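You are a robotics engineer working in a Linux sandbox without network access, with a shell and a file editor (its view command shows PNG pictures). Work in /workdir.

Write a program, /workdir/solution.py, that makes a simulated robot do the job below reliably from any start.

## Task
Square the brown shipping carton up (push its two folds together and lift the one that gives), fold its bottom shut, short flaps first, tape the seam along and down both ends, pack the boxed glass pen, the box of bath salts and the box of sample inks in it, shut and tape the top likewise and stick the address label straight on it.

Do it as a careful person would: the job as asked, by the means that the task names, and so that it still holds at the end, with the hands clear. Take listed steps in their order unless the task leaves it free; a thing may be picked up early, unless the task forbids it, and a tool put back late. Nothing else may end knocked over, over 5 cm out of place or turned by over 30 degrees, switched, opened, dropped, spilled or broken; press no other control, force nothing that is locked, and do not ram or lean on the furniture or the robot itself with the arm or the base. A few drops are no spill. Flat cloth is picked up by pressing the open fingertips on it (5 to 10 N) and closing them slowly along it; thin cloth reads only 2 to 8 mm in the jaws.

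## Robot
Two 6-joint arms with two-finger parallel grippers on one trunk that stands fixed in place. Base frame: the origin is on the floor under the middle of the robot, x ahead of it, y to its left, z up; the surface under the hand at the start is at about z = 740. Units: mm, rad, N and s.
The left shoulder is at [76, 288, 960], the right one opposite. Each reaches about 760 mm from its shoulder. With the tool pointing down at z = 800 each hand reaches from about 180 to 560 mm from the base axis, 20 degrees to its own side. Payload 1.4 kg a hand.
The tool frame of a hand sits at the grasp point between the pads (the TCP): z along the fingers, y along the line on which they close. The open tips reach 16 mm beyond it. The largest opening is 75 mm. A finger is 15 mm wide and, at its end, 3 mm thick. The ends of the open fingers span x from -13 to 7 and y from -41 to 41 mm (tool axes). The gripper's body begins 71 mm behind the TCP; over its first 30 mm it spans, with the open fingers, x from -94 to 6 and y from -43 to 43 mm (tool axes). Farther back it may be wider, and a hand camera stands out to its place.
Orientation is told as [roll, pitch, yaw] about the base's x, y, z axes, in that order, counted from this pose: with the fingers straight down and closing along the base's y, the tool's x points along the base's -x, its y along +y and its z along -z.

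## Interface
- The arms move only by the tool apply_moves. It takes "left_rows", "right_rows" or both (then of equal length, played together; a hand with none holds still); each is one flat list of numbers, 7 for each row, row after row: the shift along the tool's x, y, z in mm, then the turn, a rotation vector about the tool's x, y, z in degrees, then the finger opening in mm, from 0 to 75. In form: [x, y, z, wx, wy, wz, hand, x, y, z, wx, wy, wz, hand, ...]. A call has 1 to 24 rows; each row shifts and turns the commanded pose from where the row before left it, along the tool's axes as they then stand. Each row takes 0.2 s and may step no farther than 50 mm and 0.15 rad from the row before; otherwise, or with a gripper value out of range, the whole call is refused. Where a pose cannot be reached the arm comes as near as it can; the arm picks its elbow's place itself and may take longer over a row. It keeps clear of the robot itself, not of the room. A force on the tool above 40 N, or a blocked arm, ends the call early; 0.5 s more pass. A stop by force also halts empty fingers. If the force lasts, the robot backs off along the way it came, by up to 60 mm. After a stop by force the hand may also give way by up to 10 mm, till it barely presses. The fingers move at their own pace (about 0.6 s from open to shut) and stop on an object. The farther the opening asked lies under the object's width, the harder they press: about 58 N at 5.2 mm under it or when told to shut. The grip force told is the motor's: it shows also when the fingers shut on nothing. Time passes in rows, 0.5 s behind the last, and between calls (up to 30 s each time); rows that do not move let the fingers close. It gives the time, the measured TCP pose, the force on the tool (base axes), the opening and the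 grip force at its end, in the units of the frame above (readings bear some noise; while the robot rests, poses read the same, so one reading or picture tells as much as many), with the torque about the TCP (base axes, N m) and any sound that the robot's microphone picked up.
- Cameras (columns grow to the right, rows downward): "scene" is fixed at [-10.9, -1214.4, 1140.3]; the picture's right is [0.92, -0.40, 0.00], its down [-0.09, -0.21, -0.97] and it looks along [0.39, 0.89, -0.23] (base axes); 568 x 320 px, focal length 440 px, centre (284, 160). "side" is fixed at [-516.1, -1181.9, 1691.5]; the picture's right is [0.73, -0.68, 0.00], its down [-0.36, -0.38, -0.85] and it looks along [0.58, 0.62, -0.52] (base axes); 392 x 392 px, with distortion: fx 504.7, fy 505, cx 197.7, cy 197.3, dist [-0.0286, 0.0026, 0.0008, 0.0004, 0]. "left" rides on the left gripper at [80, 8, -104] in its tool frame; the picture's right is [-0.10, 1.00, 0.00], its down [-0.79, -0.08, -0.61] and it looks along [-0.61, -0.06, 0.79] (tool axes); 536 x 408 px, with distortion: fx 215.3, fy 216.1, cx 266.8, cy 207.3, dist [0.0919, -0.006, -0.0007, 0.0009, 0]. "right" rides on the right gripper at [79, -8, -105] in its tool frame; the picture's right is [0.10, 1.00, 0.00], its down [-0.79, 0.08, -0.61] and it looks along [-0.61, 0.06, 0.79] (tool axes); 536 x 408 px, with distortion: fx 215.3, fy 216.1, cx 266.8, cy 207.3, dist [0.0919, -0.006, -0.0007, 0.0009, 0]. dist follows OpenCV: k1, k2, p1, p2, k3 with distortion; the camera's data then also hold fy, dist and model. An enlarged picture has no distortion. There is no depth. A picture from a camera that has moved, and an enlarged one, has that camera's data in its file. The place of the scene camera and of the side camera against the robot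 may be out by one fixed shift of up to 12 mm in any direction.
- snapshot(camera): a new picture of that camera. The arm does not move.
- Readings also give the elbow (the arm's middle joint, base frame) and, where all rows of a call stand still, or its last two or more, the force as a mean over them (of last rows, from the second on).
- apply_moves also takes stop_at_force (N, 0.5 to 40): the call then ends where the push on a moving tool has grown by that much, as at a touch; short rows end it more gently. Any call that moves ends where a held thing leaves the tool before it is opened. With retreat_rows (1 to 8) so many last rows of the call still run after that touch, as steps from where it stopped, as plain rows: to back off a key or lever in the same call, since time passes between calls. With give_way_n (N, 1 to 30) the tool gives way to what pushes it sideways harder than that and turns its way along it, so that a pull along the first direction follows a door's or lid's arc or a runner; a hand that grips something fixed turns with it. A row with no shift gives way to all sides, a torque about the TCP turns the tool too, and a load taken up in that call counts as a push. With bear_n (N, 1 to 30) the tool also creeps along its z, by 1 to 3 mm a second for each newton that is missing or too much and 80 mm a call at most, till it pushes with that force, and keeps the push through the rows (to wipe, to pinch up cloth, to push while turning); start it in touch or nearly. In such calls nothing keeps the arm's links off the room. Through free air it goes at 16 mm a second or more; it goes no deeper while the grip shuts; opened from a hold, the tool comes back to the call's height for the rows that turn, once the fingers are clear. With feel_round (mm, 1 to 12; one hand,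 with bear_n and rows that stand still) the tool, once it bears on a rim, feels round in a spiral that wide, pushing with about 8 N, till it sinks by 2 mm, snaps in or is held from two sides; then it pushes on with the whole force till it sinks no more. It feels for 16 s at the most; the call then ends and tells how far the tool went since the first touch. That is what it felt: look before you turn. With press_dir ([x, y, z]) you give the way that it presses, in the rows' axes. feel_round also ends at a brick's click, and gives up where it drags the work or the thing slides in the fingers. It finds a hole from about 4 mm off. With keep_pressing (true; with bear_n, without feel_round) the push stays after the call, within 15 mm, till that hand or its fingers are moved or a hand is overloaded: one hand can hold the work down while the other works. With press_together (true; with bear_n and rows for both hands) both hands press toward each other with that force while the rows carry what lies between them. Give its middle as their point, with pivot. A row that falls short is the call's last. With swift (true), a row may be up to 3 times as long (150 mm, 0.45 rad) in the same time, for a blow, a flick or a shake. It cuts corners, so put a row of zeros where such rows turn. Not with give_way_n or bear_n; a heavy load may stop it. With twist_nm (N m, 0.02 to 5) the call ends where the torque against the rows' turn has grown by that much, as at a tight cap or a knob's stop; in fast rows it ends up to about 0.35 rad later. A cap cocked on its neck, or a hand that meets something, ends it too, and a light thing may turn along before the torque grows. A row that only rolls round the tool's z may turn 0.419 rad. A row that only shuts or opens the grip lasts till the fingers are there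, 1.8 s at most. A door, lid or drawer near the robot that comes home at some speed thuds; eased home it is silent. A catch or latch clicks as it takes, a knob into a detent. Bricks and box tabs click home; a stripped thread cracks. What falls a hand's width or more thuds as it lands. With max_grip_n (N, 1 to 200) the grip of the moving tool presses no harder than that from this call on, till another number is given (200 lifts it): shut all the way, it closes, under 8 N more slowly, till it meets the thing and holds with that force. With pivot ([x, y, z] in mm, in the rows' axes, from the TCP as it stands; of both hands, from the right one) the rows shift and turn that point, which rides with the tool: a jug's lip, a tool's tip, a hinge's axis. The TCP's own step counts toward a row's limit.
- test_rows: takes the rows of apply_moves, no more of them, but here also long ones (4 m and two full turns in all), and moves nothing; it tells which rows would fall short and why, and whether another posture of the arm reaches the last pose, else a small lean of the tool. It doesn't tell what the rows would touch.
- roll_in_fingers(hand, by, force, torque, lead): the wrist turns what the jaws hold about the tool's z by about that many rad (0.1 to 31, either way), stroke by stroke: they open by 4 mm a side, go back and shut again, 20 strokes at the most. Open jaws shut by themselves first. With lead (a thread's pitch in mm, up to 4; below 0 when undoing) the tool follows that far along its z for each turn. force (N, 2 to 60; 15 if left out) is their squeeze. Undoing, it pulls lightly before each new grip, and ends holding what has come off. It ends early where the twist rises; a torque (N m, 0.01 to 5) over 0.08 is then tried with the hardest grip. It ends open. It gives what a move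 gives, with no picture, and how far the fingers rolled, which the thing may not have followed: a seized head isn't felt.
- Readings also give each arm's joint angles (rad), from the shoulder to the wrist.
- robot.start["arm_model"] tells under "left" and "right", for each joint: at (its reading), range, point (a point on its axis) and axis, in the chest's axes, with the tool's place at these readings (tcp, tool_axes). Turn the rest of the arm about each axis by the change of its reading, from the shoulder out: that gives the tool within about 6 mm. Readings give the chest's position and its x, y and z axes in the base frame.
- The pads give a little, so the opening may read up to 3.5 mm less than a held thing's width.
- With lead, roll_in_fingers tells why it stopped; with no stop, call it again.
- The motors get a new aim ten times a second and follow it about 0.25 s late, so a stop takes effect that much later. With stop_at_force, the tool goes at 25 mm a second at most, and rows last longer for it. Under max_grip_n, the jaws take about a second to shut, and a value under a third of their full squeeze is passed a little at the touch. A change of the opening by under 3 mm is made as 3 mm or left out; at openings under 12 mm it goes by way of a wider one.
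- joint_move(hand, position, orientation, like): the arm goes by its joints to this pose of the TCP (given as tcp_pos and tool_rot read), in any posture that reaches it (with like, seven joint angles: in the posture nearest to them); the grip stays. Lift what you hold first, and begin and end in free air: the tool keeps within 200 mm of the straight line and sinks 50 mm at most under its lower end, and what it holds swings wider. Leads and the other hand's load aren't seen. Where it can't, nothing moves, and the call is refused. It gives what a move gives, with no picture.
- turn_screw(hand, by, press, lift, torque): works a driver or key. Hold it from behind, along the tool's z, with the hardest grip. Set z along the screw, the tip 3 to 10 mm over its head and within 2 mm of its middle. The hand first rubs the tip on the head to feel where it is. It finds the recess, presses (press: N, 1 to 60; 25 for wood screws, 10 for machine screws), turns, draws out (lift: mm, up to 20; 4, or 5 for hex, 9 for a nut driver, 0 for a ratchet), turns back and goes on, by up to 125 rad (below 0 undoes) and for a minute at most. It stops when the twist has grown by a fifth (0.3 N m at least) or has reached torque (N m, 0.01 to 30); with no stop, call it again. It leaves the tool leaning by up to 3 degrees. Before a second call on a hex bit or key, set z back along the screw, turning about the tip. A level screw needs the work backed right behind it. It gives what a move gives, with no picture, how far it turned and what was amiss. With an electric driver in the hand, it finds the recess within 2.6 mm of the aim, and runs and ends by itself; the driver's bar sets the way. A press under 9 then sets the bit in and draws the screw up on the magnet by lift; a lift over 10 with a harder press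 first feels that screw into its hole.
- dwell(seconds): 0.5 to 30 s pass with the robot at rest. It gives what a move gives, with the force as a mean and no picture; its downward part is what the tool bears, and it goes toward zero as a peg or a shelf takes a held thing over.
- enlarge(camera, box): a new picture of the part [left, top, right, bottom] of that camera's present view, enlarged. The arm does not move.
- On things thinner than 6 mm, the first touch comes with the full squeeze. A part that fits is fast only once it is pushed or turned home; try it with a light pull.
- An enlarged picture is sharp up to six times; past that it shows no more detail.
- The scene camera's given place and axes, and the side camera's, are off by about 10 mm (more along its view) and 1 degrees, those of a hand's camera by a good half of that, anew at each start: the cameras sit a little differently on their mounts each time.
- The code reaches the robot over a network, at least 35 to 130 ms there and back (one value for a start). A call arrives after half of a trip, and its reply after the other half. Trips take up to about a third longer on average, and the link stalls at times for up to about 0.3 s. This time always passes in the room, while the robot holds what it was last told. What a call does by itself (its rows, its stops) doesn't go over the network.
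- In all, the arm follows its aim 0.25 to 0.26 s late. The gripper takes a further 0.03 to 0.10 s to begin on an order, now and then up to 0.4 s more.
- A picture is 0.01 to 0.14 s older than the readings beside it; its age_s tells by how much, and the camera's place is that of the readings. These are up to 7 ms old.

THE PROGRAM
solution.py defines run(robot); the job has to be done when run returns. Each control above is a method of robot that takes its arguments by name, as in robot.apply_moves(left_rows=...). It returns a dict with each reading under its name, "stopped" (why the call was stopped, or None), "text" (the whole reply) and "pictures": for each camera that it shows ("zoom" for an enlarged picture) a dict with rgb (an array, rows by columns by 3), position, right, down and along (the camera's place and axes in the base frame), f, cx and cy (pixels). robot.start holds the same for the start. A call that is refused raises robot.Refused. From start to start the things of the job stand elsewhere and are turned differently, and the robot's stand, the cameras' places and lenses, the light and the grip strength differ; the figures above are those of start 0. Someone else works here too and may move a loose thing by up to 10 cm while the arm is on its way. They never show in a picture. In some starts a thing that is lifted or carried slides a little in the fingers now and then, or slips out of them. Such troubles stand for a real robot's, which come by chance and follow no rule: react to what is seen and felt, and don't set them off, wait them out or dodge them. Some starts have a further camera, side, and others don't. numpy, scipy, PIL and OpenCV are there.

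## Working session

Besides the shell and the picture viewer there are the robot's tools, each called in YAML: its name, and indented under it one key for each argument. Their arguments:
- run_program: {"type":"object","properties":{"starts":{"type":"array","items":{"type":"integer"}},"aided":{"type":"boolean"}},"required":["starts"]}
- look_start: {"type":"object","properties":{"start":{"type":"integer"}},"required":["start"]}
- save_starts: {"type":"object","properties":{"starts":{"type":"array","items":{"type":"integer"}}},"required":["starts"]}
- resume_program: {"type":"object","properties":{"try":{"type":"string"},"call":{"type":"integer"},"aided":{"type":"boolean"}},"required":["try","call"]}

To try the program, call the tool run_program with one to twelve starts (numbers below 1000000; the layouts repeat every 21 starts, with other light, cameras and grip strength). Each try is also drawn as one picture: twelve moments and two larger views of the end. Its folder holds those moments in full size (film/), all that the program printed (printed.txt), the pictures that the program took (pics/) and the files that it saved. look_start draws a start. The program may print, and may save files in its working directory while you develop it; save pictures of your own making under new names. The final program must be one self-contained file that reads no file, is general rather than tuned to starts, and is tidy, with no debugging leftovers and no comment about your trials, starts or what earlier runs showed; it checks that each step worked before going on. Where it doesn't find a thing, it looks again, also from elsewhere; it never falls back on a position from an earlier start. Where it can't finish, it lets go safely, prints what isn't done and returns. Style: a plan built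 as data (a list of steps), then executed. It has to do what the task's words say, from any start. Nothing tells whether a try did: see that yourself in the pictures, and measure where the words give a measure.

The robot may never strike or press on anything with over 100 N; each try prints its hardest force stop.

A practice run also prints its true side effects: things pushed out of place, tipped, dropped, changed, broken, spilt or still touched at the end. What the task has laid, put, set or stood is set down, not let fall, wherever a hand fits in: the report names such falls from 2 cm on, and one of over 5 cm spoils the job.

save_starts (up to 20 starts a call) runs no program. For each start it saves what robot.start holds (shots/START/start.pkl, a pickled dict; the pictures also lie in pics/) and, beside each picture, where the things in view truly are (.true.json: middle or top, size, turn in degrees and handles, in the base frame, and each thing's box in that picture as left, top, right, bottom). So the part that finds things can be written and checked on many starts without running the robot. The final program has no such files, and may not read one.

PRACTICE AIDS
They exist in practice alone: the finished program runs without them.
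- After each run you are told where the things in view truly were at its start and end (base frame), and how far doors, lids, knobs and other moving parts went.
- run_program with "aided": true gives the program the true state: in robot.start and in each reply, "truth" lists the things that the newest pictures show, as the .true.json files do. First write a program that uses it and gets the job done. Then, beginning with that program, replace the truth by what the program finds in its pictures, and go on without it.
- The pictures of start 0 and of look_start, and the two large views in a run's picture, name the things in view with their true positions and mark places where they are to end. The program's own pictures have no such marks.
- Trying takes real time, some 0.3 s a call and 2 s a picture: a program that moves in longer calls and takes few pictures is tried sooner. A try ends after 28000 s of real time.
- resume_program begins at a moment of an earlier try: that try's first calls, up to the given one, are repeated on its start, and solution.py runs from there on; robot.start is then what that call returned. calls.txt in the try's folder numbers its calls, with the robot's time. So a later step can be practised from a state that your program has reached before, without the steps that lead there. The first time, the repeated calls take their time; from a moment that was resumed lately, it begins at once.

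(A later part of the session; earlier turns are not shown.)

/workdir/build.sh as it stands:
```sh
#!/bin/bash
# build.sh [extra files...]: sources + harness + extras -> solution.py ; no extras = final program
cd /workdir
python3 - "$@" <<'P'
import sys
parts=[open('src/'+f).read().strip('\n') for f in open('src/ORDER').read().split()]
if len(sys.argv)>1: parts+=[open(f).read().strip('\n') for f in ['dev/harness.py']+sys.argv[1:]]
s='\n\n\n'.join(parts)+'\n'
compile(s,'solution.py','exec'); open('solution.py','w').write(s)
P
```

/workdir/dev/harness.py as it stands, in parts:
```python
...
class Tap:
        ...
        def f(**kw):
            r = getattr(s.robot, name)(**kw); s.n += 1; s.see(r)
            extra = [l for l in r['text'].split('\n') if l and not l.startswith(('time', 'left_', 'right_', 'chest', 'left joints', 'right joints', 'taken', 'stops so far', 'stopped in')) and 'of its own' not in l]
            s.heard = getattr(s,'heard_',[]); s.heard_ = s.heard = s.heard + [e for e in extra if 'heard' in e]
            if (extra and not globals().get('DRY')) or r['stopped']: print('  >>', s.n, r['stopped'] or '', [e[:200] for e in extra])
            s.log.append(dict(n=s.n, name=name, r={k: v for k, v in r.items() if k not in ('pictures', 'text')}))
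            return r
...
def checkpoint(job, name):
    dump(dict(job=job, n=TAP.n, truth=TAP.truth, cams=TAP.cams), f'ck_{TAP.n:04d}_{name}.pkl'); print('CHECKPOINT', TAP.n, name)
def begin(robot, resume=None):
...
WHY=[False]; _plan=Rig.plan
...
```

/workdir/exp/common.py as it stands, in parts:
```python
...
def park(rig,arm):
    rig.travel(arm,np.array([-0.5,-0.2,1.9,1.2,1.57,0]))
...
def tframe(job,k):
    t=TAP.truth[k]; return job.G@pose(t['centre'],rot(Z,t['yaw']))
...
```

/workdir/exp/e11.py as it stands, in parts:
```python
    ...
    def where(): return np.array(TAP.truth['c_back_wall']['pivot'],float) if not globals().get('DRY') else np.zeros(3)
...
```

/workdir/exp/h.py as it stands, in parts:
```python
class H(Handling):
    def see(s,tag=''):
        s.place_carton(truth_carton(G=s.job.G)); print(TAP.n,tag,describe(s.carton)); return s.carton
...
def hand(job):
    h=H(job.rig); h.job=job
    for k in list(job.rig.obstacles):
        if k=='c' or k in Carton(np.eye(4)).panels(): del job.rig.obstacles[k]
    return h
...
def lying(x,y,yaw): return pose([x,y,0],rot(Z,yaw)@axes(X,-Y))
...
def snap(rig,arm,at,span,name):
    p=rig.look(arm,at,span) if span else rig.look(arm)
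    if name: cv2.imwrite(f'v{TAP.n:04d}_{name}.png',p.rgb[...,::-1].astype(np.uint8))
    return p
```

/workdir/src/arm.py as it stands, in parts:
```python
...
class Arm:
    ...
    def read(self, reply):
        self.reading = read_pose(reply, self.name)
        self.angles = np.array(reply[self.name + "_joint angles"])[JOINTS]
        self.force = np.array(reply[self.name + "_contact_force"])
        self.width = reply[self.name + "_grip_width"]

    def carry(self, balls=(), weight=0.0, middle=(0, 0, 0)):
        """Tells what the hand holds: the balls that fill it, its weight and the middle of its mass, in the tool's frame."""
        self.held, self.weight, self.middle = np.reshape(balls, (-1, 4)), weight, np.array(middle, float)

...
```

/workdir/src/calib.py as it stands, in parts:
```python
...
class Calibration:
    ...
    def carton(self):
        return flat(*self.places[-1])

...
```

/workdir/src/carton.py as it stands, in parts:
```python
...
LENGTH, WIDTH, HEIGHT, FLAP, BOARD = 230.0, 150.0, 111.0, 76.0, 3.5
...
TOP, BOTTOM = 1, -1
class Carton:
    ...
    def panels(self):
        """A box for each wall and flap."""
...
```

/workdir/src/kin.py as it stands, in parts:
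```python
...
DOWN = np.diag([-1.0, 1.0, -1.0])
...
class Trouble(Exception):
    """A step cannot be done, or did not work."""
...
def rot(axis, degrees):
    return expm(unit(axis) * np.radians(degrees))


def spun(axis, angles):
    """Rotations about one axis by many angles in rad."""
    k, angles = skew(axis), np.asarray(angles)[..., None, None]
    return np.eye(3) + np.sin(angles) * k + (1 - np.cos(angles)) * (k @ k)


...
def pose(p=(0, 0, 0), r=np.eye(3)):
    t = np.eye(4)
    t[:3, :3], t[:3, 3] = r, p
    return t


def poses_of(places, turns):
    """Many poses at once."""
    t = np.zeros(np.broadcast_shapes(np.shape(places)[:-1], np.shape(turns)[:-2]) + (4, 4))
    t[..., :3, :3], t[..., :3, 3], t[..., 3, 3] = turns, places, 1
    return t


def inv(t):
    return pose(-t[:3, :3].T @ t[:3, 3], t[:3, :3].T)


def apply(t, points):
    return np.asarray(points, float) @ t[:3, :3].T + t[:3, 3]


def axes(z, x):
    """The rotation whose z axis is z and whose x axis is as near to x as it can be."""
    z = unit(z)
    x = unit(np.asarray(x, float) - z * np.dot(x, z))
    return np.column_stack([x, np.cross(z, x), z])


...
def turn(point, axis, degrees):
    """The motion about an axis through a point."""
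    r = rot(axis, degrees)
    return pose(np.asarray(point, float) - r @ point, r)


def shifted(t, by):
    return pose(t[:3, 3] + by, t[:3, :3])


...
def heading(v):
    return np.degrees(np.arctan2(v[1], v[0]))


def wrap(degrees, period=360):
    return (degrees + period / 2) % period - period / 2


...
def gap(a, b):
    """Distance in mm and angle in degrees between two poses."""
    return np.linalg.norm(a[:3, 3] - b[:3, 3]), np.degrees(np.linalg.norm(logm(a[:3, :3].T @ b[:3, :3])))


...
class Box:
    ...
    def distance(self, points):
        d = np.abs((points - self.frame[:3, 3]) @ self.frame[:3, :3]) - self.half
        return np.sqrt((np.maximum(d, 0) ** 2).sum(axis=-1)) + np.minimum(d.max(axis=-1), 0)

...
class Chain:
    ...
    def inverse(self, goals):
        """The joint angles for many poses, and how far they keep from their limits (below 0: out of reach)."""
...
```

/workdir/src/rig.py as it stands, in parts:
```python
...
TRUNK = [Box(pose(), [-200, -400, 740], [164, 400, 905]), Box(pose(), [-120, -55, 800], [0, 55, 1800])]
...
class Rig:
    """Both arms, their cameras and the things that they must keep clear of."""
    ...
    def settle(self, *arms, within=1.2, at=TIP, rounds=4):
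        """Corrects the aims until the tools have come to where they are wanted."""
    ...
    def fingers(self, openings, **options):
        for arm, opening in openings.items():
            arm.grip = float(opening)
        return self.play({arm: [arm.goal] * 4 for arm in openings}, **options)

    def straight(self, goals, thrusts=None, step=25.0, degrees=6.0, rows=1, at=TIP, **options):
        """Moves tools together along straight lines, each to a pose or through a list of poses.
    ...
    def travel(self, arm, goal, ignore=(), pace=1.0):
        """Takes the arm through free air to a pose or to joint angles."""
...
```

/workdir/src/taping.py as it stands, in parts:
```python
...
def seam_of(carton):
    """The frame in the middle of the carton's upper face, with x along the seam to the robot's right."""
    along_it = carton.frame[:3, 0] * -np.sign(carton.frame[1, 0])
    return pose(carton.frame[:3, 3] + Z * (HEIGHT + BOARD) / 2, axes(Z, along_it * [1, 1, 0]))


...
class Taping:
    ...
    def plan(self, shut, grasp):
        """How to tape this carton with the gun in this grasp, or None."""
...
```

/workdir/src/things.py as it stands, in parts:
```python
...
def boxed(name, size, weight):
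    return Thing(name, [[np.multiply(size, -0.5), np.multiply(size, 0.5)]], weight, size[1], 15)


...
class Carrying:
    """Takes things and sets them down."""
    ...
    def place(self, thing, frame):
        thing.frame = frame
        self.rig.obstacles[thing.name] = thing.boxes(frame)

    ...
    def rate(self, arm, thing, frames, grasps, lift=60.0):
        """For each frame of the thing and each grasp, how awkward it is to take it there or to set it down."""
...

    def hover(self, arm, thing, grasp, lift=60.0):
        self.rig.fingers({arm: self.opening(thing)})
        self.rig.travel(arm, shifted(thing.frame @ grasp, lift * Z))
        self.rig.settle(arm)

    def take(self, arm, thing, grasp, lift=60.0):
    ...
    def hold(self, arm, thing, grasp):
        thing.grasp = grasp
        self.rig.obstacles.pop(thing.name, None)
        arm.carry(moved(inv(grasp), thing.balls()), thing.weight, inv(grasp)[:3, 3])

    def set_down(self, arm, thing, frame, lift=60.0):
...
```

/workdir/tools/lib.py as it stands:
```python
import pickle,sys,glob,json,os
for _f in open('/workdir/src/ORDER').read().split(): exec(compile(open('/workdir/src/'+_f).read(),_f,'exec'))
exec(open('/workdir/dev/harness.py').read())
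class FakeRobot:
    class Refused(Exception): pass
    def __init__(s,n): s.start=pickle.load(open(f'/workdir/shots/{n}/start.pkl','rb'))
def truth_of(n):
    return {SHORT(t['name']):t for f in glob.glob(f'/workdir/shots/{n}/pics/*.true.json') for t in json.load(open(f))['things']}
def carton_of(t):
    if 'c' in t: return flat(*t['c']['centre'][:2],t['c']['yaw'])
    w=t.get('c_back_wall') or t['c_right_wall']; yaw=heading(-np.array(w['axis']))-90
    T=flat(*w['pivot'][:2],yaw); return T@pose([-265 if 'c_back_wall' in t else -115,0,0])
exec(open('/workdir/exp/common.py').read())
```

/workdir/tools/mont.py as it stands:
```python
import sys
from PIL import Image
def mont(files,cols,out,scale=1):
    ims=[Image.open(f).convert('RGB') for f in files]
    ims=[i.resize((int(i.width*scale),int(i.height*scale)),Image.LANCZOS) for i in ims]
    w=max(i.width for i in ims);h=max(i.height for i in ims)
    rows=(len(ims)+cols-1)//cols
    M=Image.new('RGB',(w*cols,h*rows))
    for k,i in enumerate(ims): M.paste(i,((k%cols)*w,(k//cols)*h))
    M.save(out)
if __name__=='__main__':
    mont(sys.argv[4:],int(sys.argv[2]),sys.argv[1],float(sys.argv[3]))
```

resume_program:
  try: "047_start4"
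  call: 357
  aided: true

```text
start 4: the program ran to its end; ended at 851 s after 37 calls; force stops 0; side effects: none; picture: runs/049_start4/film.png
truly, at the start (base frame, mm): brown shipping carton middle [353.0, -154.0, 742.0], turned -77.0 degrees; boxed glass pen middle [313.0, 116.0, 756.0], turned 73.0 degrees; brown shipping carton inside top [305.0, -165.0, 818.0], turned -77.0 degrees; box of bath salts middle [478.0, 219.0, 760.0], turned -14.0 degrees; box of sample inks middle [436.0, 91.0, 762.0], turned -161.0 degrees; address label middle [581.0, 65.0, 815.0], turned -85.0 degrees; brown shipping carton left wall middle [344.0, -115.0, 748.0], turned to 2.0 degrees (shut 90.0, open 0.0); brown shipping carton front bottom flap middle [262.0, -175.0, 742.0], turned to 0.0 degrees (shut 90.0, open 0.0); brown shipping carton back wall middle [386.0, -301.0, 751.0], turned to 178.0 degrees (shut 90.0, open 0.0); brown shipping carton left bottom flap middle [257.0, -135.0, 748.0], turned to 0.0 degrees (shut 90.0, open 0.0); brown shipping carton back bottom flap middle [295.0, -321.0, 751.0], turned to 0.0 degrees (shut 90.0, open 0.0); brown shipping carton front top flap middle [445.0, -134.0, 742.0], turned to 0.0 degrees (shut 90.0, open 0.0); brown shipping carton left top flap middle [432.0, -95.0, 748.0], turned to 0.0 degrees (shut 90.0, open 0.0); brown shipping carton right wall middle [395.0, -340.0, 744.0], turned to 2.0 degrees (shut 90.0, open 0.0); brown shipping carton back top flap middle [478.0, -280.0, 751.0], turned to 0.0 degrees (shut 90.0, open 0.0); brown shipping carton right bottom flap middle [307.0, -359.0, 744.0], turned to -0.0 degrees (shut 90.0, open 0.0)
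truly, at the end (base frame, mm): brown shipping carton middle [522.0, -178.0, 797.0], turned -88.0 degrees; boxed glass pen middle [295.0, 325.0, 756.0], turned 79.0 degrees; box of bath salts middle [502.0, 368.0, 760.0], turned -1.0 degrees; box of sample inks middle [412.0, 321.0, 762.0], turned -151.0 degrees; address label middle [581.0, 65.0, 815.0], turned -85.0 degrees; brown shipping carton right wall middle [450.0, -298.0, 797.0], turned to 90.1 degrees (shut 90.0, open 0.0); brown shipping carton left wall middle [440.0, -64.0, 797.0], turned to 90.1 degrees (shut 90.0, open 0.0); brown shipping carton right top flap middle [450.0, -298.0, 887.0], turned to -0.0 degrees (shut 90.0, open 0.0); brown shipping carton right bottom flap middle [448.0, -260.0, 746.0], turned to 89.9 degrees (shut 90.0, open 0.0); brown shipping carton left bottom flap middle [441.0, -102.0, 746.0], turned to 89.9 degrees (shut 90.0, open 0.0); brown shipping carton left top flap middle [440.0, -65.0, 887.0], turned to 0.9 degrees (shut 90.0, open 0.0); brown shipping carton back wall middle [368.0, -184.0, 797.0], turned to 89.9 degrees (shut 90.0, open 0.0); brown shipping carton back bottom flap middle [406.0, -182.0, 742.0], turned to 90.2 degrees (shut 90.0, open 0.0); brown shipping carton front bottom flap middle [483.0, -180.0, 742.0], turned to 90.2 degrees (shut 90.0, open 0.0); brown shipping carton back top flap middle [369.0, -184.0, 891.0], turned to 1.2 degrees (shut 90.0, open 0.0); red tape gun middle [446.0, -544.0, 769.0], turned 42.0 degrees
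truly, parts that move: brown shipping carton left wall turns from 90 (shut) to 0 (open) degrees: 2 at the start, 2 to 90.2 on the way, 90.1 at the end; brown shipping carton front bottom flap turns from 90 (shut) to 0 (open) degrees: 0 at the start, 0 to 90.3 on the way, 90.2 at the end; brown shipping carton back wall turns from 90 (shut) to 0 (open) degrees: 178 at the start, 89.8 to 178 on the way, 89.9 at the end; brown shipping carton left bottom flap turns from 90 (shut) to 0 (open) degrees: 0 at the start, 0 to 90 on the way, 89.9 at the end; brown shipping carton back bottom flap turns from 90 (shut) to 0 (open) degrees: 0 at the start, 0 to 90.3 on the way, 90.2 at the end; brown shipping carton front top flap turns from 90 (shut) to 0 (open) degrees: 0 at the start, 0 to 0.5 on the way, 0.4 at the end; brown shipping carton left top flap turns from 90 (shut) to 0 (open) degrees: 0 at the start, 0 to 0.9 on the way, 0.9 at the end; brown shipping carton right wall turns from 90 (shut) to 0 (open) degrees: 2 at the start, 2 to 90.2 on the way, 90.1 at the end
357  at [ 418.7 -173.9  871.4] x [0.64, -0.77, -0.0] z [-0.0, -0.0, -1.0] corner 90.2 bot(f,r,b,l) [90.3 90.  90.3 90. ] top [0.3 0.  1.9 0.9]
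gun [ 456.  -535.2  769. ] 42.92207850779292 [ 454.  -535.3  769. ] 42.92207850779292
left cost 2.1 z [[0.2, -1.0, -0.1], [0.2, -1.0, -0.1], [0.2, -1.0, -0.1]] q [[31, 28, 137, -64, 43, -7], [22, 37, 118, -52, 35, -10]]
right cost 12.0 z [[0.3, 0.9, -0.3], [0.3, 0.9, -0.3], [0.3, 0.9, -0.3]] q [[-28, 51, 93, 64, 19, 59], [-36, 47, 106, 71, 24, 42]]
372 swivelled l[ 0.2 -0.4  0.1] r[ 0.8 -0.   0.1] | [ 423 -170] 2 c 90.2 [90 90 90 90] [0 0 2 1]
373 swivelled at [ 422.6 -170.1  871.4] x [0.03, -1.0, -0.0] z [-0.0, 0.0, -1.0] corner 90.1 bot(f,r,b,l) [90.3 90.  90.3 90. ] top [0.3 0.  1.3 0.9]
left cost 7.1 z [[-0.1, -1.0, -0.1], [0.1, -1.0, -0.1], [0.3, -0.9, -0.3]] q [[23, 48, 109, -54, 20, 33], [33, 41, 138, -71, 52, -57]]
right cost 9.1 z [[0.3, 0.9, -0.3], [0.3, 0.9, -0.3], [0.3, 0.9, -0.3]] q [[-24, 41, 95, 62, 18, -64], [-26, 52, 89, 64, 19, -72]]
382 clamped l[-0.4 -2.7  1.9] r[0.7 2.8 1.9] | [ 422 -170] 1 c 90.2 [90 90 90 90] [0 0 1 1]
384 carried l[-4.5 -2.2  2.3] r[-0.1  0.5  1.9] | [ 421 -172] 2 c 90.1 [90 90 90 90] [0 0 1 1]
385 tumbled at [ 421.7 -172.   818.7] x [0.03, -1.0, -0.0] z [1.0, 0.03, 0.0] corner 90.1 bot(f,r,b,l) [90.3 90.  90.3 90. ] top [0.5 0.  1.2 0.9]
left cost 13.0 z [[-0.1, -1.0, -0.2], [0.0, -1.0, -0.1], [0.4, -0.9, -0.3]] q [[23, 54, 101, -33, 18, 15], [34, 42, 135, -65, 60, -59]]
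right cost 9.7 z [[0.3, 0.9, -0.3], [0.3, 0.9, -0.3], [0.3, 0.9, -0.3]] q [[-24, 48, 97, 54, 18, -65], [-25, 57, 85, 61, 18, -69]]
391 clamped l[-0.4 -2.4  1.1] r[-2.   1.4 -2.2] | [ 423 -173] 2 c 90.1 [90 90 90 90] [0 0 1 1]
393 carried l[-2.4 -4.6  4.8] r[-1.5 -0.4  4.5] | [ 447 -173] 3 c 90.1 [90 90 90 90] [0 0 1 1]
394 tumbled at [ 447.  -172.4  797.4] x [0.06, -1.0, -0.0] z [0.0, -0.0, 1.0] corner 90.1 bot(f,r,b,l) [90.2 89.9 90.2 89.9] top [ 0.4 -0.   1.2  0.9]
CHECKPOINT 394 upright
```

```bash
cd /workdir
cat > /tmp/g.py <<'E'
exec(open('/workdir/tools/lib.py').read())
for n in range(20):
    t=truth_of(n); rig=Rig(FakeRobot(n)); out=[]
    for k in ('pen','bath_salts','sample_inks'):
        if k not in t: out.append(k+' ?'); continue
        F=pose(t[k]['centre'],rot(Z,t[k]['yaw'])); s=f"{k[-4:]:4s}({F[0,3]:3.0f},{F[1,3]:4.0f},{wrap(t[k]['yaw'],180):3.0f})"
        for a in rig.arms:
            opts=[(abs(r)*3+abs(l),l,r,F@pose([0,0,8],rot(Z,f)@rot(X,r)@rot(Y,l)@DOWN)) for f in (0,180) for l in range(-50,51,10) for r in range(-30,31,5)]
            T=np.array([o[3] for o in opts]); ok=(a.chain.inverse(T)[1]>0.03)&(a.chain.inverse(pose(50*Z)@T)[1]>0.03)
            b=min([o[:3] for o,g in zip(opts,ok) if g],default=None)
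            s+=f" {a.name[0]}"+('    -   ' if b is None else f"{b[1]:4d}{b[2]:4d}")
        out.append(s)
    l=t.get('address_label'); g=t.get('red_tape_gun')
    print(f'{n:2d}',' | '.join(out),'lab',np.array(l['centre'][:2]).astype(int),int(l['yaw']),'gun',g and (np.array(g['centre'][:2]).astype(int),int(g['yaw'])))
E
python3 /tmp/g.py
```

```text
 0 pen (242,  63,-83) l   0   0 r   0   0 | alts(381, 147,-46) l   0   0 r  10   5 | inks(416,  22, 27) l   0   0 r -10   0 lab [534  62] -78 gun None
 1 pen (414, 174,-82) l   0   0 r -40   0 | alts(540, 165,-73) l -10   0 r  20  30 | inks(438, -63, -7) l -20   0 r   0   0 lab [650  15] -82 gun None
 2 pen (244,  52,-89) l   0   0 r   0   0 | alts(368, 183, 29) l   0   0 r -30   0 | inks(393,  74, 27) l   0   0 r -10   0 lab [499  68] -99 gun None
 3 pen (348, 189,-84) l   0   0 r -30   0 | alts(451, 241,-71) l   0   0 r -50 -20 | inks(539, 208,-90) l   0   0 r -50 -25 lab [657 123] -100 gun None
 4 pen (313, 116, 73) l   0   0 r -10   0 | alts(478, 219,-14) l   0   0 r  10 -30 | inks(436,  91, 19) l   0   0 r -20   0 lab [581  65] -85 gun None
 5 pen (455, 187, 81) l   0   0 r -40   0 | alts(607,  89,-40) l -30   0 r    -    | inks(484, -17,-36) l -20   0 r   0   0 lab [646 -72] -80 gun None
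 6 pen (393, 162, 68) l   0   0 r -30   0 | alts(511, 323, 76) l   0   0 r    -    | inks(547, 114,-52) l -20   0 r   0 -30 lab [663 167] -115 gun None
 7 pen (379,  36, 68) l   0   0 r   0   0 | alts(510, -34, 12) l -30   0 r -20   0 | inks(633, 122,-89) l  10 -15 r    -    lab [616 -28] -89 gun None
 8 pen (366, 121,-86) l   0   0 r -20   0 | alts(471, 168, -6) l   0   0 r -50   5 | inks(463,  37, 16) l   0   0 r -20   0 lab [606 124] -71 gun (array([ 509, -514]), 3)
 9 pen (524, 248,-74) l   0   0 r    -    | alts(692, 233, 56) l  30  15 r    -    | inks(594,  64,-59) l -30   0 r   0  30 lab [718  73] -112 gun None
10 pen (239, 122,-89) l   0   0 r   0   0 | alts(382, 143,-41) l   0   0 r   0 -10 | inks(345,  -2, 47) l   0   0 r   0   0 lab [510 115] -110 gun None
11 pen (401, 272,-67) l   0   0 r -50 -20 | alts(511, 205, 88) l   0   0 r -50 -15 | inks(597,  73,-19) l -30   0 r -50  15 lab [604 197] -94 gun None
12 pen (276,  72,-83) l   0   0 r   0   0 | alts(398, 168,-29) l   0   0 r   0 -15 | inks(358, -44,-83) l   0   0 r   0   0 lab [593  19] -90 gun None
13 pen (336, 133, 89) l   0   0 r -10   0 | alts(484, 131,-66) l   0   0 r  10  15 | inks(609, 254,-85) l  10  -5 r    -    lab [607 122] -85 gun None
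14 pen (350,  91,-11) l   0   0 r   0   0 | alts(282, 338,-42) l   0   0 r -40 -30 | inks(408, 230,-75) l   0   0 r -50  -5 lab [527 110] -100 gun None
15 pen (266,  76, 81) l   0   0 r   0   0 | alts(388, 132, 89) l   0   0 r -20   0 | inks(385, -26, -3) l   0   0 r   0   0 lab [492  17] -91 gun None
16 pen (380, 177,-89) l   0   0 r -30   0 | alts(539, 236,-35) l -10   0 r    -    | inks(380,  -2,-22) l   0   0 r   0   0 lab [620  78] -78 gun None
17 pen (305,  75, 89) l   0   0 r   0   0 | alts(408,  25,-70) l   0   0 r   0   0 | inks(555, 118, 76) l   0  -5 r -50   0 lab [586 -68] -67 gun None
18 pen (382, 198, 86) l   0   0 r -30   0 | alts(492, 219,-48) l   0   0 r    -    | inks(358,  -7, 36) l   0   0 r   0   0 lab [600  70] -90 gun None
19 pen (249, 150,-78) l   0   0 r -10   0 | alts(404, 171,  9) l   0   0 r -40   0 | inks(353, -24, -8) l   0   0 r   0   0 lab [500  20] -90 gun None
```

```bash
cd /workdir && cat > src/packing.py <<'E'
# ----------------------------------------------------------------------------------------------------------------------
# Packing
# ----------------------------------------------------------------------------------------------------------------------

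Seat = namedtuple("Seat", "across above turned lean off_centre")
SEATS = {"pen": Seat(45, 0, 0, 20, -4), "bath salts": Seat(-15, 0, 0, 0, -4), "inks": Seat(-15, 40, 90, 0, 13)}
Descent = namedtuple("Descent", "way end")


def floor_of(carton):
    """The frame on the upright carton's floor, with x along it to the robot's right."""
    return seam_of(carton) @ pose(-Z * (HEIGHT - BOARD))


def box_grasp(thing, flipped=False, lean=0.0, off_centre=0.0, roll=0.0):
    """A grasp across a box from above, with the hand's camera toward its x or, flipped, away from it."""
    turned = rot(Z, 180 * flipped)
    return pose(turned @ [off_centre, 0, thing.size[2] / 2 - 5 - abs(lean) / 6], turned @ rot(X, roll) @ rot(Y, lean) @ axes(-Z, X))


def plan_descent(rig, arm, thing, carton):
    """How the hand takes what it holds down between the open flaps to its seat, or None.

    A leaning box is set on its near edge, and settles when it is let go."""
    seat, floor, best = SEATS[thing.name], floor_of(carton), None
    walls = [box for name, box in carton.panels().items() if name[-1] != BOTTOM]
    places, leans = np.mgrid[-45:46:7.5, -10:36:5].reshape(2, -1)
    heights = np.r_[np.linspace(235, seat.above + 70, 6), 0]
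    for flip in (0, 180):
        end = pose([0, seat.across, seat.above + thing.size[2] / 2], rot(Z, seat.turned + flip))
        leaning = turn([0, seat.across - thing.size[1] / 2, seat.above], X, seat.lean) @ end @ thing.grasp
        layers = [poses_of(np.column_stack([np.full(len(places), leaning[0, 3]), places, np.full(len(places), height)]),
                           spun(X, np.radians(leans - seat.lean)) @ leaning[:3, :3]) for height in heights[:-1]]
        layers.append(np.tile(leaning, (len(places), 1, 1)))
        way = rig.plan(arm, floor @ np.array(layers), touched=[walls] * len(layers), ignore=("carton", "table", *SEATS),
                       grip=thing.width + 6, room=-3)
        if way and (best is None or way.cost < best.way.cost):
            best = Descent(way, floor @ end)
    return best


def pack(rig, arm, thing, descent):
    poses = descent.way.poses
    rig.travel(arm, descent.way.qs[0])
    rig.settle(arm)
    rig.straight({arm: [*poses[1:-1], shifted(poses[-1], 8 * Z)]}, step=12, degrees=3)
    rig.settle(arm)
    rig.straight({arm: poses[-1]}, {arm: -(thing.weight + 0.5) * Z}, rows=3, at=arm.middle)
    arm.carry()
    arm.thrust, arm.push = np.zeros(3), np.zeros(6)
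    rig.fingers({arm: thing.width + 8})
    rig.straight({arm: [poses[-1] @ pose(-25 * Z), *poses[-2::-1]]}, step=15, degrees=4)
    thing.frame = descent.end
E
sed -i 's/taping.py/taping.py packing.py/' src/ORDER
python3 - <<'P'
s=open('/workdir/src/things.py').read()
s=s.replace('''    def hover(self''','''    def plan_move(self, arm, thing, grasps, grasp_costs, spots, spot_costs):
        """The best grasp with which to take the thing to one of these spots, and that spot."""
        here = self.rate(arm, thing, thing.frame, grasps)[0] + grasp_costs
        usable = np.argsort(here)[:min(np.isfinite(here).sum(), 16)]
        balls, spots = thing.balls(), np.array(spots)
        centres = balls[:, :3] @ spots[:, :3, :3].transpose(0, 2, 1) + spots[:, None, :3, 3]
        others = [box for name, boxes in self.rig.obstacles.items() if name != thing.name for box in boxes] + TRUNK
        room = np.min([(box.distance(centres) - balls[:, 3]).min(axis=1) for box in others], axis=0)
        spot_costs = np.where(room > 15, spot_costs + 0.005 * np.maximum(45 - room, 0) ** 2, np.inf)
        free = np.argsort(spot_costs)[:min(np.isfinite(spot_costs).sum(), 150)]
        if len(usable) and len(free):
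            costs = self.rate(arm, thing, spots[free], np.array(grasps)[usable]) + here[usable] + spot_costs[free, None]
            spot, grasp = np.unravel_index(costs.argmin(), costs.shape)
            if np.isfinite(costs.min()):
                return grasps[usable[grasp]], spots[free[spot]]
        raise Trouble(f"the {arm.name} hand cannot move the {thing.name}")

    def hover(self''')
open('/workdir/src/things.py','w').write(s)
P
cat > exp/goods.py <<'E'
TK={'pen':'pen','bath salts':'bath_salts','inks':'sample_inks'}
def goods(job):
    k=Carrying(job.rig); job.goods={t.name:t for t in (boxed('pen',[200,44,33],1.0),boxed('bath salts',[100,55,40],2.0),boxed('inks',[80,52,45],1.5))}
    for n,t in job.goods.items(): job.rig.obstacles.pop(TK[n],None); k.place(t,tframe(job,TK[n]))
def fetch(job,arm,t,grasp):
    rig=job.rig; k=Carrying(rig); dry=globals().get('DRY')
    k.hover(arm,t,grasp)
    if not dry:
        snap(rig,arm,None,None,'hover'); f=tframe(job,TK[t.name]); 
        if f[:3,0]@t.frame[:3,0]<0: f=f@pose(r=rot(Z,180))
        print('found',gap(f,t.frame)); k.place(t,f); k.hover(arm,t,grasp)
    print(t.name,k.take(arm,t,grasp),arm.width,arm.force)
    if dry: k.hold(arm,t,grasp)
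E
cat > exp/e31.py <<'E'
def run(robot):
    WHY[0]=True
    job=begin(robot,'049*/ck_0394*'); rig=job.rig; L,R=rig.arms; h=hand(job); dry=globals().get('DRY'); c=h.see(); goods(job); k=Carrying(rig)
    rig.park(R)
    for n,t in job.goods.items():
        seat=SEATS[n]; final=[box_grasp(t,f,0,seat.off_centre) for f in (0,1)]
        opts=[(f,l) for f in (0,1) for l in range(-40,41,10)]
        spots=[t.lying(x,y,yaw) for x in range(270,451,30) for y in range(0,151,30) for yaw in range(0,360,20)]
        g,spot=k.plan_move(L,t,[box_grasp(t,*o) for o in opts],np.array([abs(o[1])/20 for o in opts]),spots,k.rate(R,t,spots,final).min(1))
        print('relay',spot[:2,3],heading(spot[:,0]))
        fetch(job,L,t,g); k.set_down(L,t,spot); rig.park(L)
        fetch(job,R,t,final[k.rate(R,t,t.frame,final).argmin()])
        d=plan_descent(rig,R,t,c); print(d.way.cost,[(apply(inv(floor_of(c)),p[:3,3]).round().tolist(),round(np.degrees(np.arcsin(p[:3,2]@floor_of(c)[:3,1])))) for p in d.way.poses],np.degrees(d.way.qs[-1]))
        snap(rig,R,None,None,'held')
        pack(rig,R,t,d); snap(rig,R,None,None,'packed')
        if not dry:
            print('packed',apply(inv(floor_of(c)),tframe(job,TK[n])[:3,3]),TAP.truth[TK[n]]); c=h.see()
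    checkpoint(job,'packed')
E
./build.sh exp/common.py exp/h.py exp/goods.py exp/e31.py && python3 tools/dry.py 4
```

```text
394  at [ 447.  -172.4  797.4] x [0.06, -1.0, -0.0] z [0.0, -0.0, 1.0] corner 90.1 bot(f,r,b,l) [90.2 89.9 90.2 89.9] top [ 0.4 -0.   1.2  0.9]
relay [270.  60.] 80.0
pen False 75.0 [0. 0. 0.]
pen False 75.0 [0. 0. 0.]
10.946990874352323 [([-4.0, 38.0, 235.0], 35), ([-4.0, 30.0, 202.0], 30), ([-4.0, 22.0, 169.0], 25), ([-4.0, 8.0, 136.0], 20), ([-4.0, 22.0, 103.0], 20), ([-4.0, 30.0, 70.0], 20), ([-4.0, 34.0, 34.0], 20)] [ 25.6  38.9 104.7  18.4  97.1 -68.9]
relay [270.  30.] -100.0
bath salts False 75.0 [0. 0. 0.]
bath salts False 75.0 [0. 0. 0.]
9.004596317907026 [([-4.0, 22.0, 235.0], 15), ([-4.0, 15.0, 202.0], 10), ([-4.0, 8.0, 169.0], 5), ([-4.0, 0.0, 136.0], 0), ([-4.0, 0.0, 103.0], 0), ([-4.0, 0.0, 70.0], 0), ([-4.0, -15.0, 35.0], 0)] [ 25.2  42.4  94.   44.1  89.7 -68.2]
relay [270.  30.] 80.0
inks False 75.0 [0. 0. 0.]
inks False 75.0 [0. 0. 0.]
  no plan right 7 layers: 0:reach(-44) 1:reach(-44) 2:reach(-44) 3:reach(-44) 4:reach(-44) 5:reach(-44) 6:reach(-49)
5.295580181868305 [([0.0, 8.0, 235.0], 25), ([0.0, -8.0, 210.0], 20), ([0.0, -22.0, 185.0], 15), ([0.0, -15.0, 160.0], 15), ([0.0, -22.0, 135.0], 10), ([0.0, -30.0, 110.0], 5), ([0.0, -28.0, 80.0], 0)] [17.5 40.8 85.4 54.4 89.7 14.2]
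CHECKPOINT 482 packed
dry ok: robot s 152 cpu s 3
```

resume_program:
  try: "049_start4"
  call: 394
  aided: true

```text
start 4: the program crashed; ended at 1075 s after 147 calls; force stops 0; side effects: po inks on the floor; po carton left top is still touched; picture: runs/050_start4/film.png
truly, at the start (base frame, mm): brown shipping carton middle [353.0, -154.0, 742.0], turned -77.0 degrees; boxed glass pen middle [313.0, 116.0, 756.0], turned 73.0 degrees; brown shipping carton inside top [305.0, -165.0, 818.0], turned -77.0 degrees; box of bath salts middle [478.0, 219.0, 760.0], turned -14.0 degrees; box of sample inks middle [436.0, 91.0, 762.0], turned -161.0 degrees; address label middle [581.0, 65.0, 815.0], turned -85.0 degrees; brown shipping carton left wall middle [344.0, -115.0, 748.0], turned to 2.0 degrees (shut 90.0, open 0.0); brown shipping carton front bottom flap middle [262.0, -175.0, 742.0], turned to 0.0 degrees (shut 90.0, open 0.0); brown shipping carton back wall middle [386.0, -301.0, 751.0], turned to 178.0 degrees (shut 90.0, open 0.0); brown shipping carton left bottom flap middle [257.0, -135.0, 748.0], turned to 0.0 degrees (shut 90.0, open 0.0); brown shipping carton back bottom flap middle [295.0, -321.0, 751.0], turned to 0.0 degrees (shut 90.0, open 0.0); brown shipping carton front top flap middle [445.0, -134.0, 742.0], turned to 0.0 degrees (shut 90.0, open 0.0); brown shipping carton left top flap middle [432.0, -95.0, 748.0], turned to 0.0 degrees (shut 90.0, open 0.0); brown shipping carton right wall middle [395.0, -340.0, 744.0], turned to 2.0 degrees (shut 90.0, open 0.0); brown shipping carton back top flap middle [478.0, -280.0, 751.0], turned to 0.0 degrees (shut 90.0, open 0.0); brown shipping carton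 right bottom flap middle [307.0, -359.0, 744.0], turned to -0.0 degrees (shut 90.0, open 0.0)
truly, at the end (base frame, mm): brown shipping carton middle [343.0, -40.0, 797.0], turned -102.0 degrees; boxed glass pen middle [322.0, -20.0, 764.0], turned -101.0 degrees; brown shipping carton inside top [268.0, -25.0, 748.0], turned -102.0 degrees; box of bath salts middle [262.0, -6.0, 766.0], turned -116.0 degrees; box of sample inks middle [211.0, 315.0, 22.0], turned 111.0 degrees; address label middle [581.0, 65.0, 815.0], turned -85.0 degrees; brown shipping carton back wall middle [193.0, -9.0, 797.0], turned to 89.9 degrees (shut 90.0, open 0.0); brown shipping carton back top flap middle [192.0, -8.0, 891.0], turned to -1.2 degrees (shut 90.0, open 0.0); brown shipping carton left wall middle [291.0, 90.0, 797.0], turned to 90.1 degrees (shut 90.0, open 0.0); brown shipping carton front top flap middle [343.0, -40.0, 891.0], turned to 0.4 degrees (shut 90.0, open 0.0); brown shipping carton left top flap middle [293.0, 100.0, 886.0], turned to -15.8 degrees (shut 90.0, open 0.0); brown shipping carton left bottom flap middle [284.0, 53.0, 745.0], turned to 89.8 degrees (shut 90.0, open 0.0); brown shipping carton back bottom flap middle [230.0, -16.0, 742.0], turned to 90.2 degrees (shut 90.0, open 0.0); brown shipping carton front bottom flap middle [306.0, -32.0, 742.0], turned to 90.1 degrees (shut 90.0, open 0.0); brown shipping carton right bottom flap middle [252.0, -101.0, 746.0], turned to 89.9 degrees (shut 90.0, open 0.0); brown shipping carton right wall middle [244.0, -139.0, 797.0], turned to 90.1 degrees (shut 90.0, open 0.0)
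truly, parts that move: brown shipping carton left wall turns from 90 (shut) to 0 (open) degrees: 2 at the start, 2 to 90.2 on the way, 90.1 at the end; brown shipping carton front bottom flap turns from 90 (shut) to 0 (open) degrees: 0 at the start, 0 to 90.3 on the way, 90.1 at the end; brown shipping carton back wall turns from 90 (shut) to 0 (open) degrees: 178 at the start, 89.8 to 178 on the way, 89.9 at the end; brown shipping carton left bottom flap turns from 90 (shut) to 0 (open) degrees: 0 at the start, 0 to 90 on the way, 89.8 at the end; brown shipping carton back bottom flap turns from 90 (shut) to 0 (open) degrees: 0 at the start, 0 to 90.3 on the way, 90.2 at the end; brown shipping carton front top flap turns from 90 (shut) to 0 (open) degrees: 0 at the start, 0 to 0.5 on the way, 0.4 at the end; brown shipping carton left top flap turns from 90 (shut) to 0 (open) degrees: 0 at the start, -23.7 to 0.9 on the way, -15.8 at the end; brown shipping carton right wall turns from 90 (shut) to 0 (open) degrees: 2 at the start, 2 to 90.2 on the way, 90.1 at the end
, 35), ([9.0, 30.0, 202.0], 30), ([9.0, 22.0, 169.0], 25), ([9.0, 15.0, 136.0], 20), ([9.0, 22.0, 103.0], 20), ([9.0, 30.0, 70.0], 20), ([9.0, 34.0, 35.0], 20)] [ 11.6  34.1 113.1  13.7  93.5  97.9]
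packed [ 2.5 37.1 16.8] {'name': 'boxed glass pen', 'centre': [482.0, -182.0, 764.0], 'size': [200.0, 44.0, 33.0], 'yaw': -89.0, 'tilt': 0, 'foot_top_z': [747.0, 780.0], 'n': 444}
444  at [ 447.  -172.4  797.3] x [0.06, -1.0, 0.0] z [0.0, 0.0, 1.0] corner 90.1 bot(f,r,b,l) [90.2 89.9 90.2 89.9] top [ 0.4 -0.   1.2  0.9]
relay [270.  30.] -100.0
found (np.float64(0.0), np.float64(0.0))
bath salts True 54.3 [-2.4 -0.6 -4.6]
found (np.float64(2.171099962840724), np.float64(0.0779214922070862))
bath salts True 54.1 [-0.6 -1.  -4. ]
  no plan right 7 layers: 6:-3['touched']
9.290928134794271 [([-1.0, 22.0, 235.0], 15), ([-1.0, 15.0, 202.0], 10), ([-1.0, 8.0, 169.0], 5), ([-1.0, -0.0, 136.0], 0), ([-1.0, -0.0, 103.0], 0), ([-1.0, -8.0, 70.0], 0), ([-1.0, -16.0, 34.0], 0)] [ 25.   42.4  94.3  44.2  89.9 -68.6]
packed [-0.4 -8.8 19.9] {'name': 'box of bath salts', 'centre': [436.0, -181.0, 767.0], 'size': [100.0, 55.0, 40.0], 'yaw': -88.0, 'tilt': 0, 'foot_top_z': [747.0, 787.0], 'n': 511}
511  at [ 447.8 -171.9  797.3] x [0.06, -1.0, -0.0] z [-0.0, -0.0, 1.0] corner 90.1 bot(f,r,b,l) [90.2 89.9 90.2 89.9] top [ 0.4 -0.   0.6  0.9]
relay [270.  30.] 80.0
found (np.float64(0.0), np.float64(0.0))
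inks True 51.3 [ 0.2 -0.8 -4.3]
  >> 535  ['heard: thud, thud']
  >> 536  ['heard: thud']
found (np.float64(797.8301553230051), np.float64(31.922078507792925))
Traceback (most recent call last):
  File "solution.py", line 1907, in run
    fetch(job,R,t,final[k.rate(R,t,t.frame,final).argmin()])
    ~~~~~^^^^^^^^^^^^^^^^^^^^^^^^^^^^^^^^^^^^^^^^^^^^^^^^^^^
  File "solution.py", line 1891, in fetch
    print('found',gap(f,t.frame)); k.place(t,f); k.hover(arm,t,grasp)
                                                 ~~~~~~~^^^^^^^^^^^^^
  File "solution.py", line 1466, in hover
    self.rig.travel(arm, shifted(thing.frame @ grasp, lift * Z))
    ~~~~~~~~~~~~~~~^^^^^^^^^^^^^^^^^^^^^^^^^^^^^^^^^^^^^^^^^^^^^
  File "solution.py", line 876, in travel
    raise Trouble(f"a pose is out of the {arm.name} arm's reach")
<run_path>.Trouble: a pose is out of the right arm's reach
```

```bash
cd /workdir && cat runs/050_start4/printed.txt | cut -c1-260 | head -24; ls runs/050_start4; cd runs/050_start4; python3 ../../tools/mont.py /tmp/m.png 4 0.75 v*.png
```

```text
394  at [ 447.  -172.4  797.4] x [0.06, -1.0, -0.0] z [0.0, -0.0, 1.0] corner 90.1 bot(f,r,b,l) [90.2 89.9 90.2 89.9] top [ 0.4 -0.   1.2  0.9]
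relay [270.  60.] 80.0
found (np.float64(0.0), np.float64(0.0))
pen True 42.9 [ 1.2  0.5 -3.2]
found (np.float64(1.8455555393564003), np.float64(0.0779214922070862))
pen True 42.9 [-1.5 -2.7 -2.3]
11.750044668281873 [([9.0, 38.0, 235.0], 35), ([9.0, 30.0, 202.0], 30), ([9.0, 22.0, 169.0], 25), ([9.0, 15.0, 136.0], 20), ([9.0, 22.0, 103.0], 20), ([9.0, 30.0, 70.0], 20), ([9.0, 34.0, 35.0], 20)] [ 11.6  34.1 113.1  13.7  93.5  97.9]
packed [ 2.5 37.1 16.8] {'name': 'boxed glass pen', 'centre': [482.0, -182.0, 764.0], 'size': [200.0, 44.0, 33.0], 'yaw': -89.0, 'tilt': 0, 'foot_top_z': [747.0, 780.0], 'n': 444}
444  at [ 447.  -172.4  797.3] x [0.06, -1.0, 0.0] z [0.0, 0.0, 1.0] corner 90.1 bot(f,r,b,l) [90.2 89.9 90.2 89.9] top [ 0.4 -0.   1.2  0.9]
relay [270.  30.] -100.0
found (np.float64(0.0), np.float64(0.0))
bath salts True 54.3 [-2.4 -0.6 -4.6]
found (np.float64(2.171099962840724), np.float64(0.0779214922070862))
bath salts True 54.1 [-0.6 -1.  -4. ]
  no plan right 7 layers: 6:-3['touched']
9.290928134794271 [([-1.0, 22.0, 235.0], 15), ([-1.0, 15.0, 202.0], 10), ([-1.0, 8.0, 169.0], 5), ([-1.0, -0.0, 136.0], 0), ([-1.0, -0.0, 103.0], 0), ([-1.0, -8.0, 70.0], 0), ([-1.0, -16.0, 34.0], 0)] [ 25.   42.4  94.3  44.2  89.9 -68.6]
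packed [-0.4 -8.8 19.9] {'name': 'box of bath salts', 'centre': [436.0, -181.0, 767.0], 'size': [100.0, 55.0, 40.0], 'yaw': -88.0, 'tilt': 0, 'foot_top_z': [747.0, 787.0], 'n': 511}
511  at [ 447.8 -171.9  797.3] x [0.06, -1.0, -0.0] z [-0.0, -0.0, 1.0] corner 90.1 bot(f,r,b,l) [90.2 89.9 90.2 89.9] top [ 0.4 -0.   0.6  0.9]
relay [270.  30.] 80.0
found (np.float64(0.0), np.float64(0.0))
inks True 51.3 [ 0.2 -0.8 -4.3]
  >> 535  ['heard: thud, thud']
  >> 536  ['heard: thud']
found (np.float64(797.8301553230051), np.float64(31.922078507792925))
calls.txt
film
film.png
pics
printed.txt
solution.py
v0400_hover.png
v0419_hover.png
v0434_held.png
v0444_packed.png
v0451_hover.png
v0481_hover.png
v0498_held.png
v0511_packed.png
v0515_hover.png
v0540_hover.png
```

View /tmp/m.png

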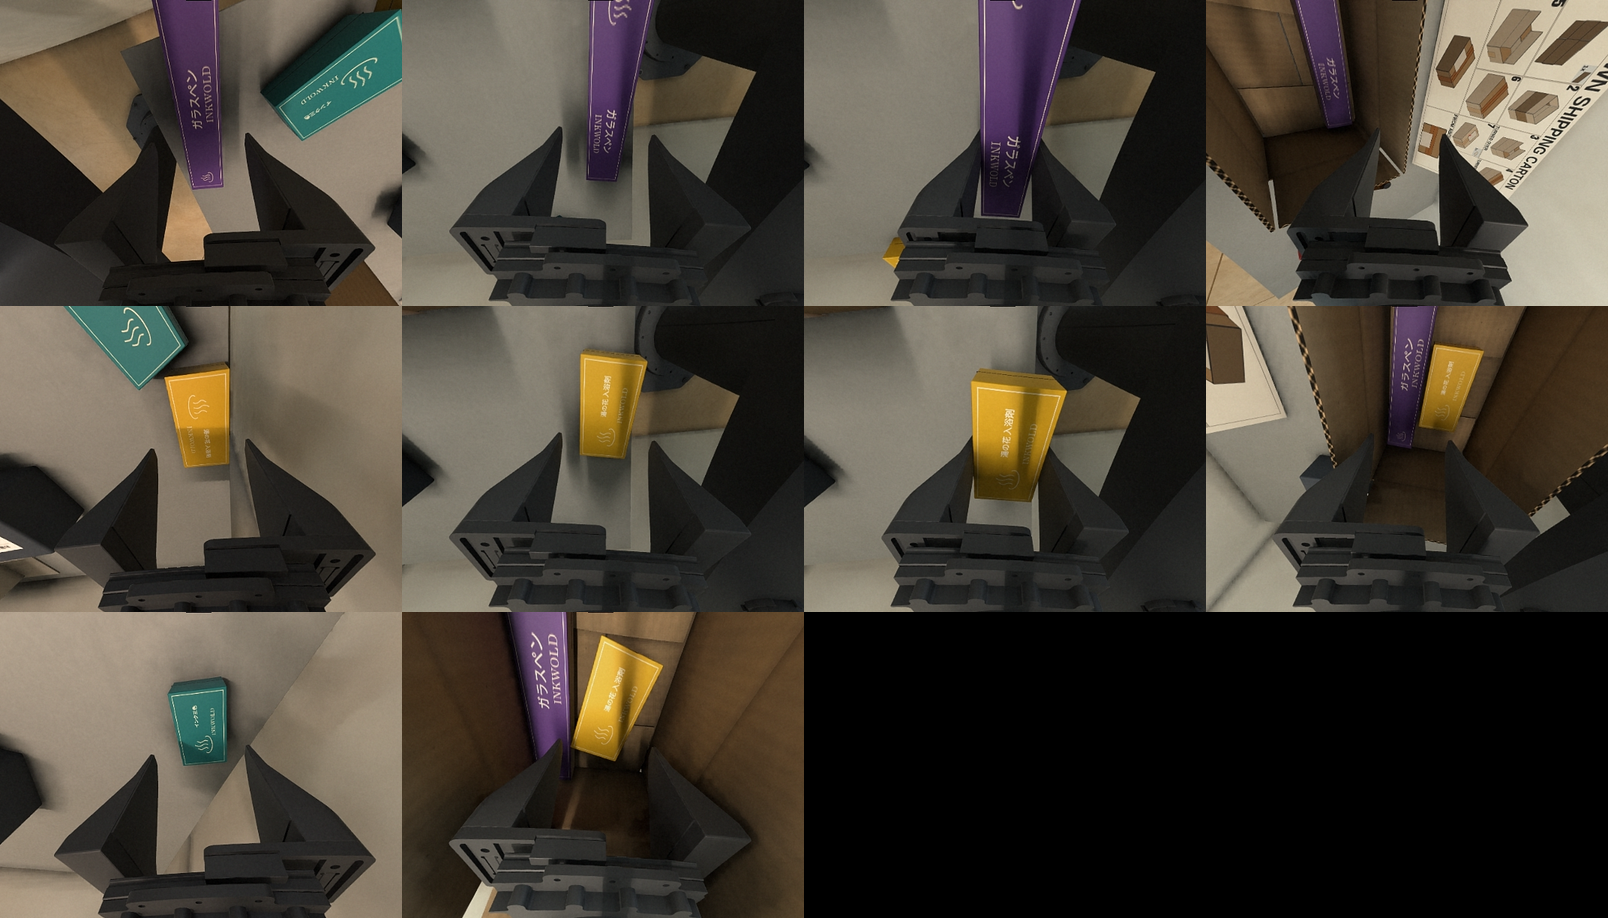

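View /workdir/runs/050_start4/film.png

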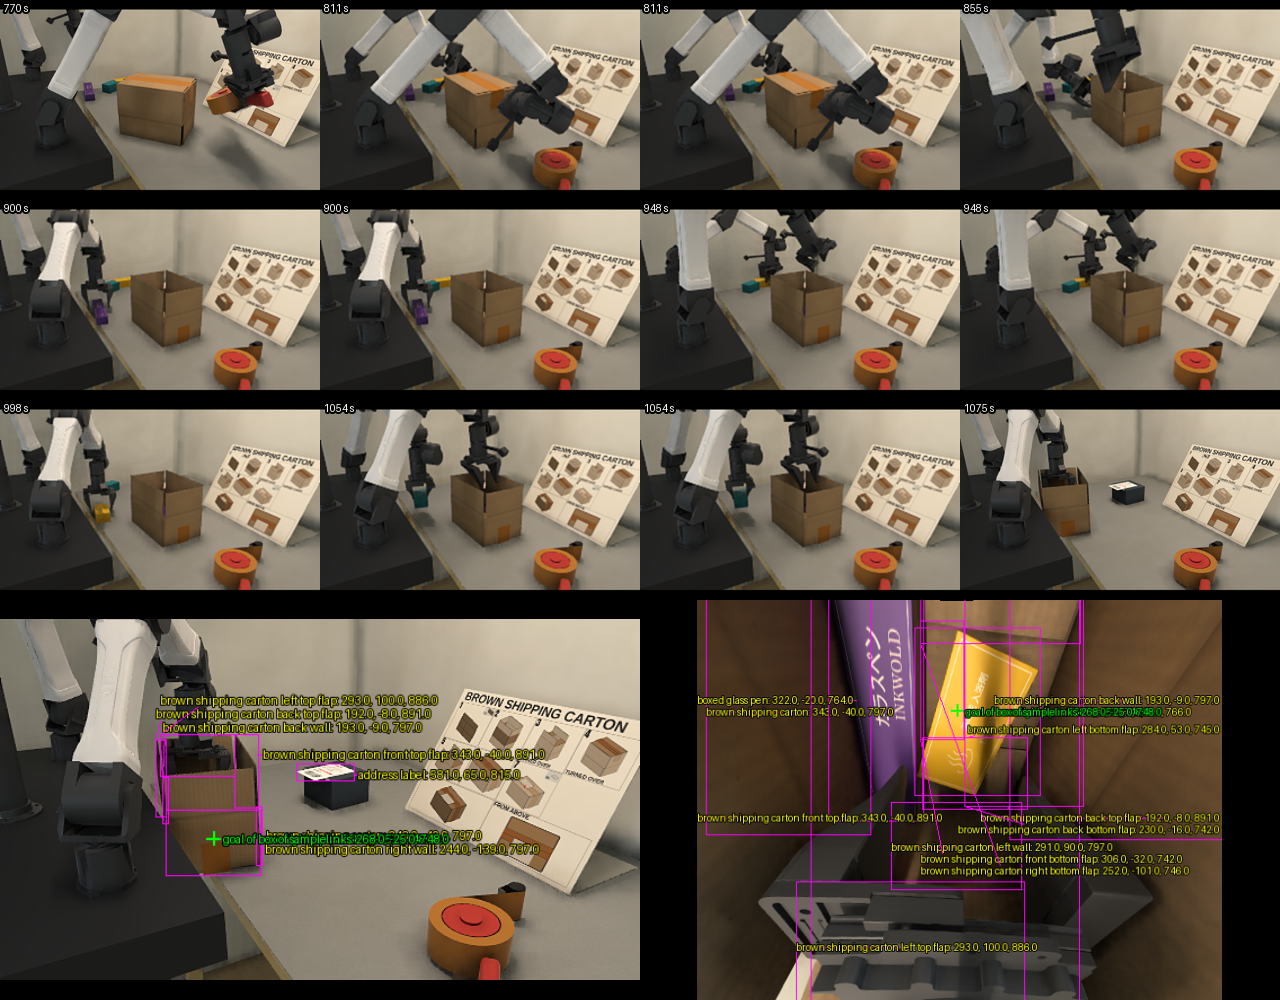

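```bash
cd /workdir && sed -n '505,541p' runs/050_start4/calls.txt | cut -c1-200; ls runs/050_start4/film
```

```text
505 1019.4 s apply_moves
506 1020.8 s apply_moves
507 1021.7 s apply_moves
508 1023.5 s apply_moves
509 1025.5 s apply_moves
510 1029.8 s apply_moves
511 1029.9 s snapshot
512 1031.6 s apply_moves
513 1033.9 s apply_moves
514 1034.7 s apply_moves
515 1034.9 s snapshot
516 1036.4 s apply_moves
517 1037.2 s apply_moves
518 1038.7 s apply_moves
519 1039.5 s apply_moves
520 1040.5 s apply_moves
521 1041.5 s apply_moves
522 1042.4 s apply_moves
523 1045.4 s apply_moves
524 1046.9 s apply_moves
525 1048.7 s apply_moves
526 1053.6 s apply_moves
527 1055.0 s apply_moves
528 1055.9 s apply_moves
529 1056.9 s apply_moves
530 1058.3 s apply_moves
531 1059.8 s apply_moves
532 1061.2 s apply_moves
533 1065.7 s apply_moves
534 1067.3 s apply_moves
535 1070.1 s apply_moves
536 1071.2 s apply_moves
537 1072.0 s apply_moves
538 1072.9 s apply_moves
539 1073.7 s apply_moves
540 1073.9 s snapshot
541 1075.4 s apply_moves
00_770s.png
01_811s.png
02_811s.png
03_855s.png
04_900s.png
05_900s.png
06_948s.png
07_948s.png
08_998s.png
09_1054s.png
10_1054s.png
11_1075s.png
```

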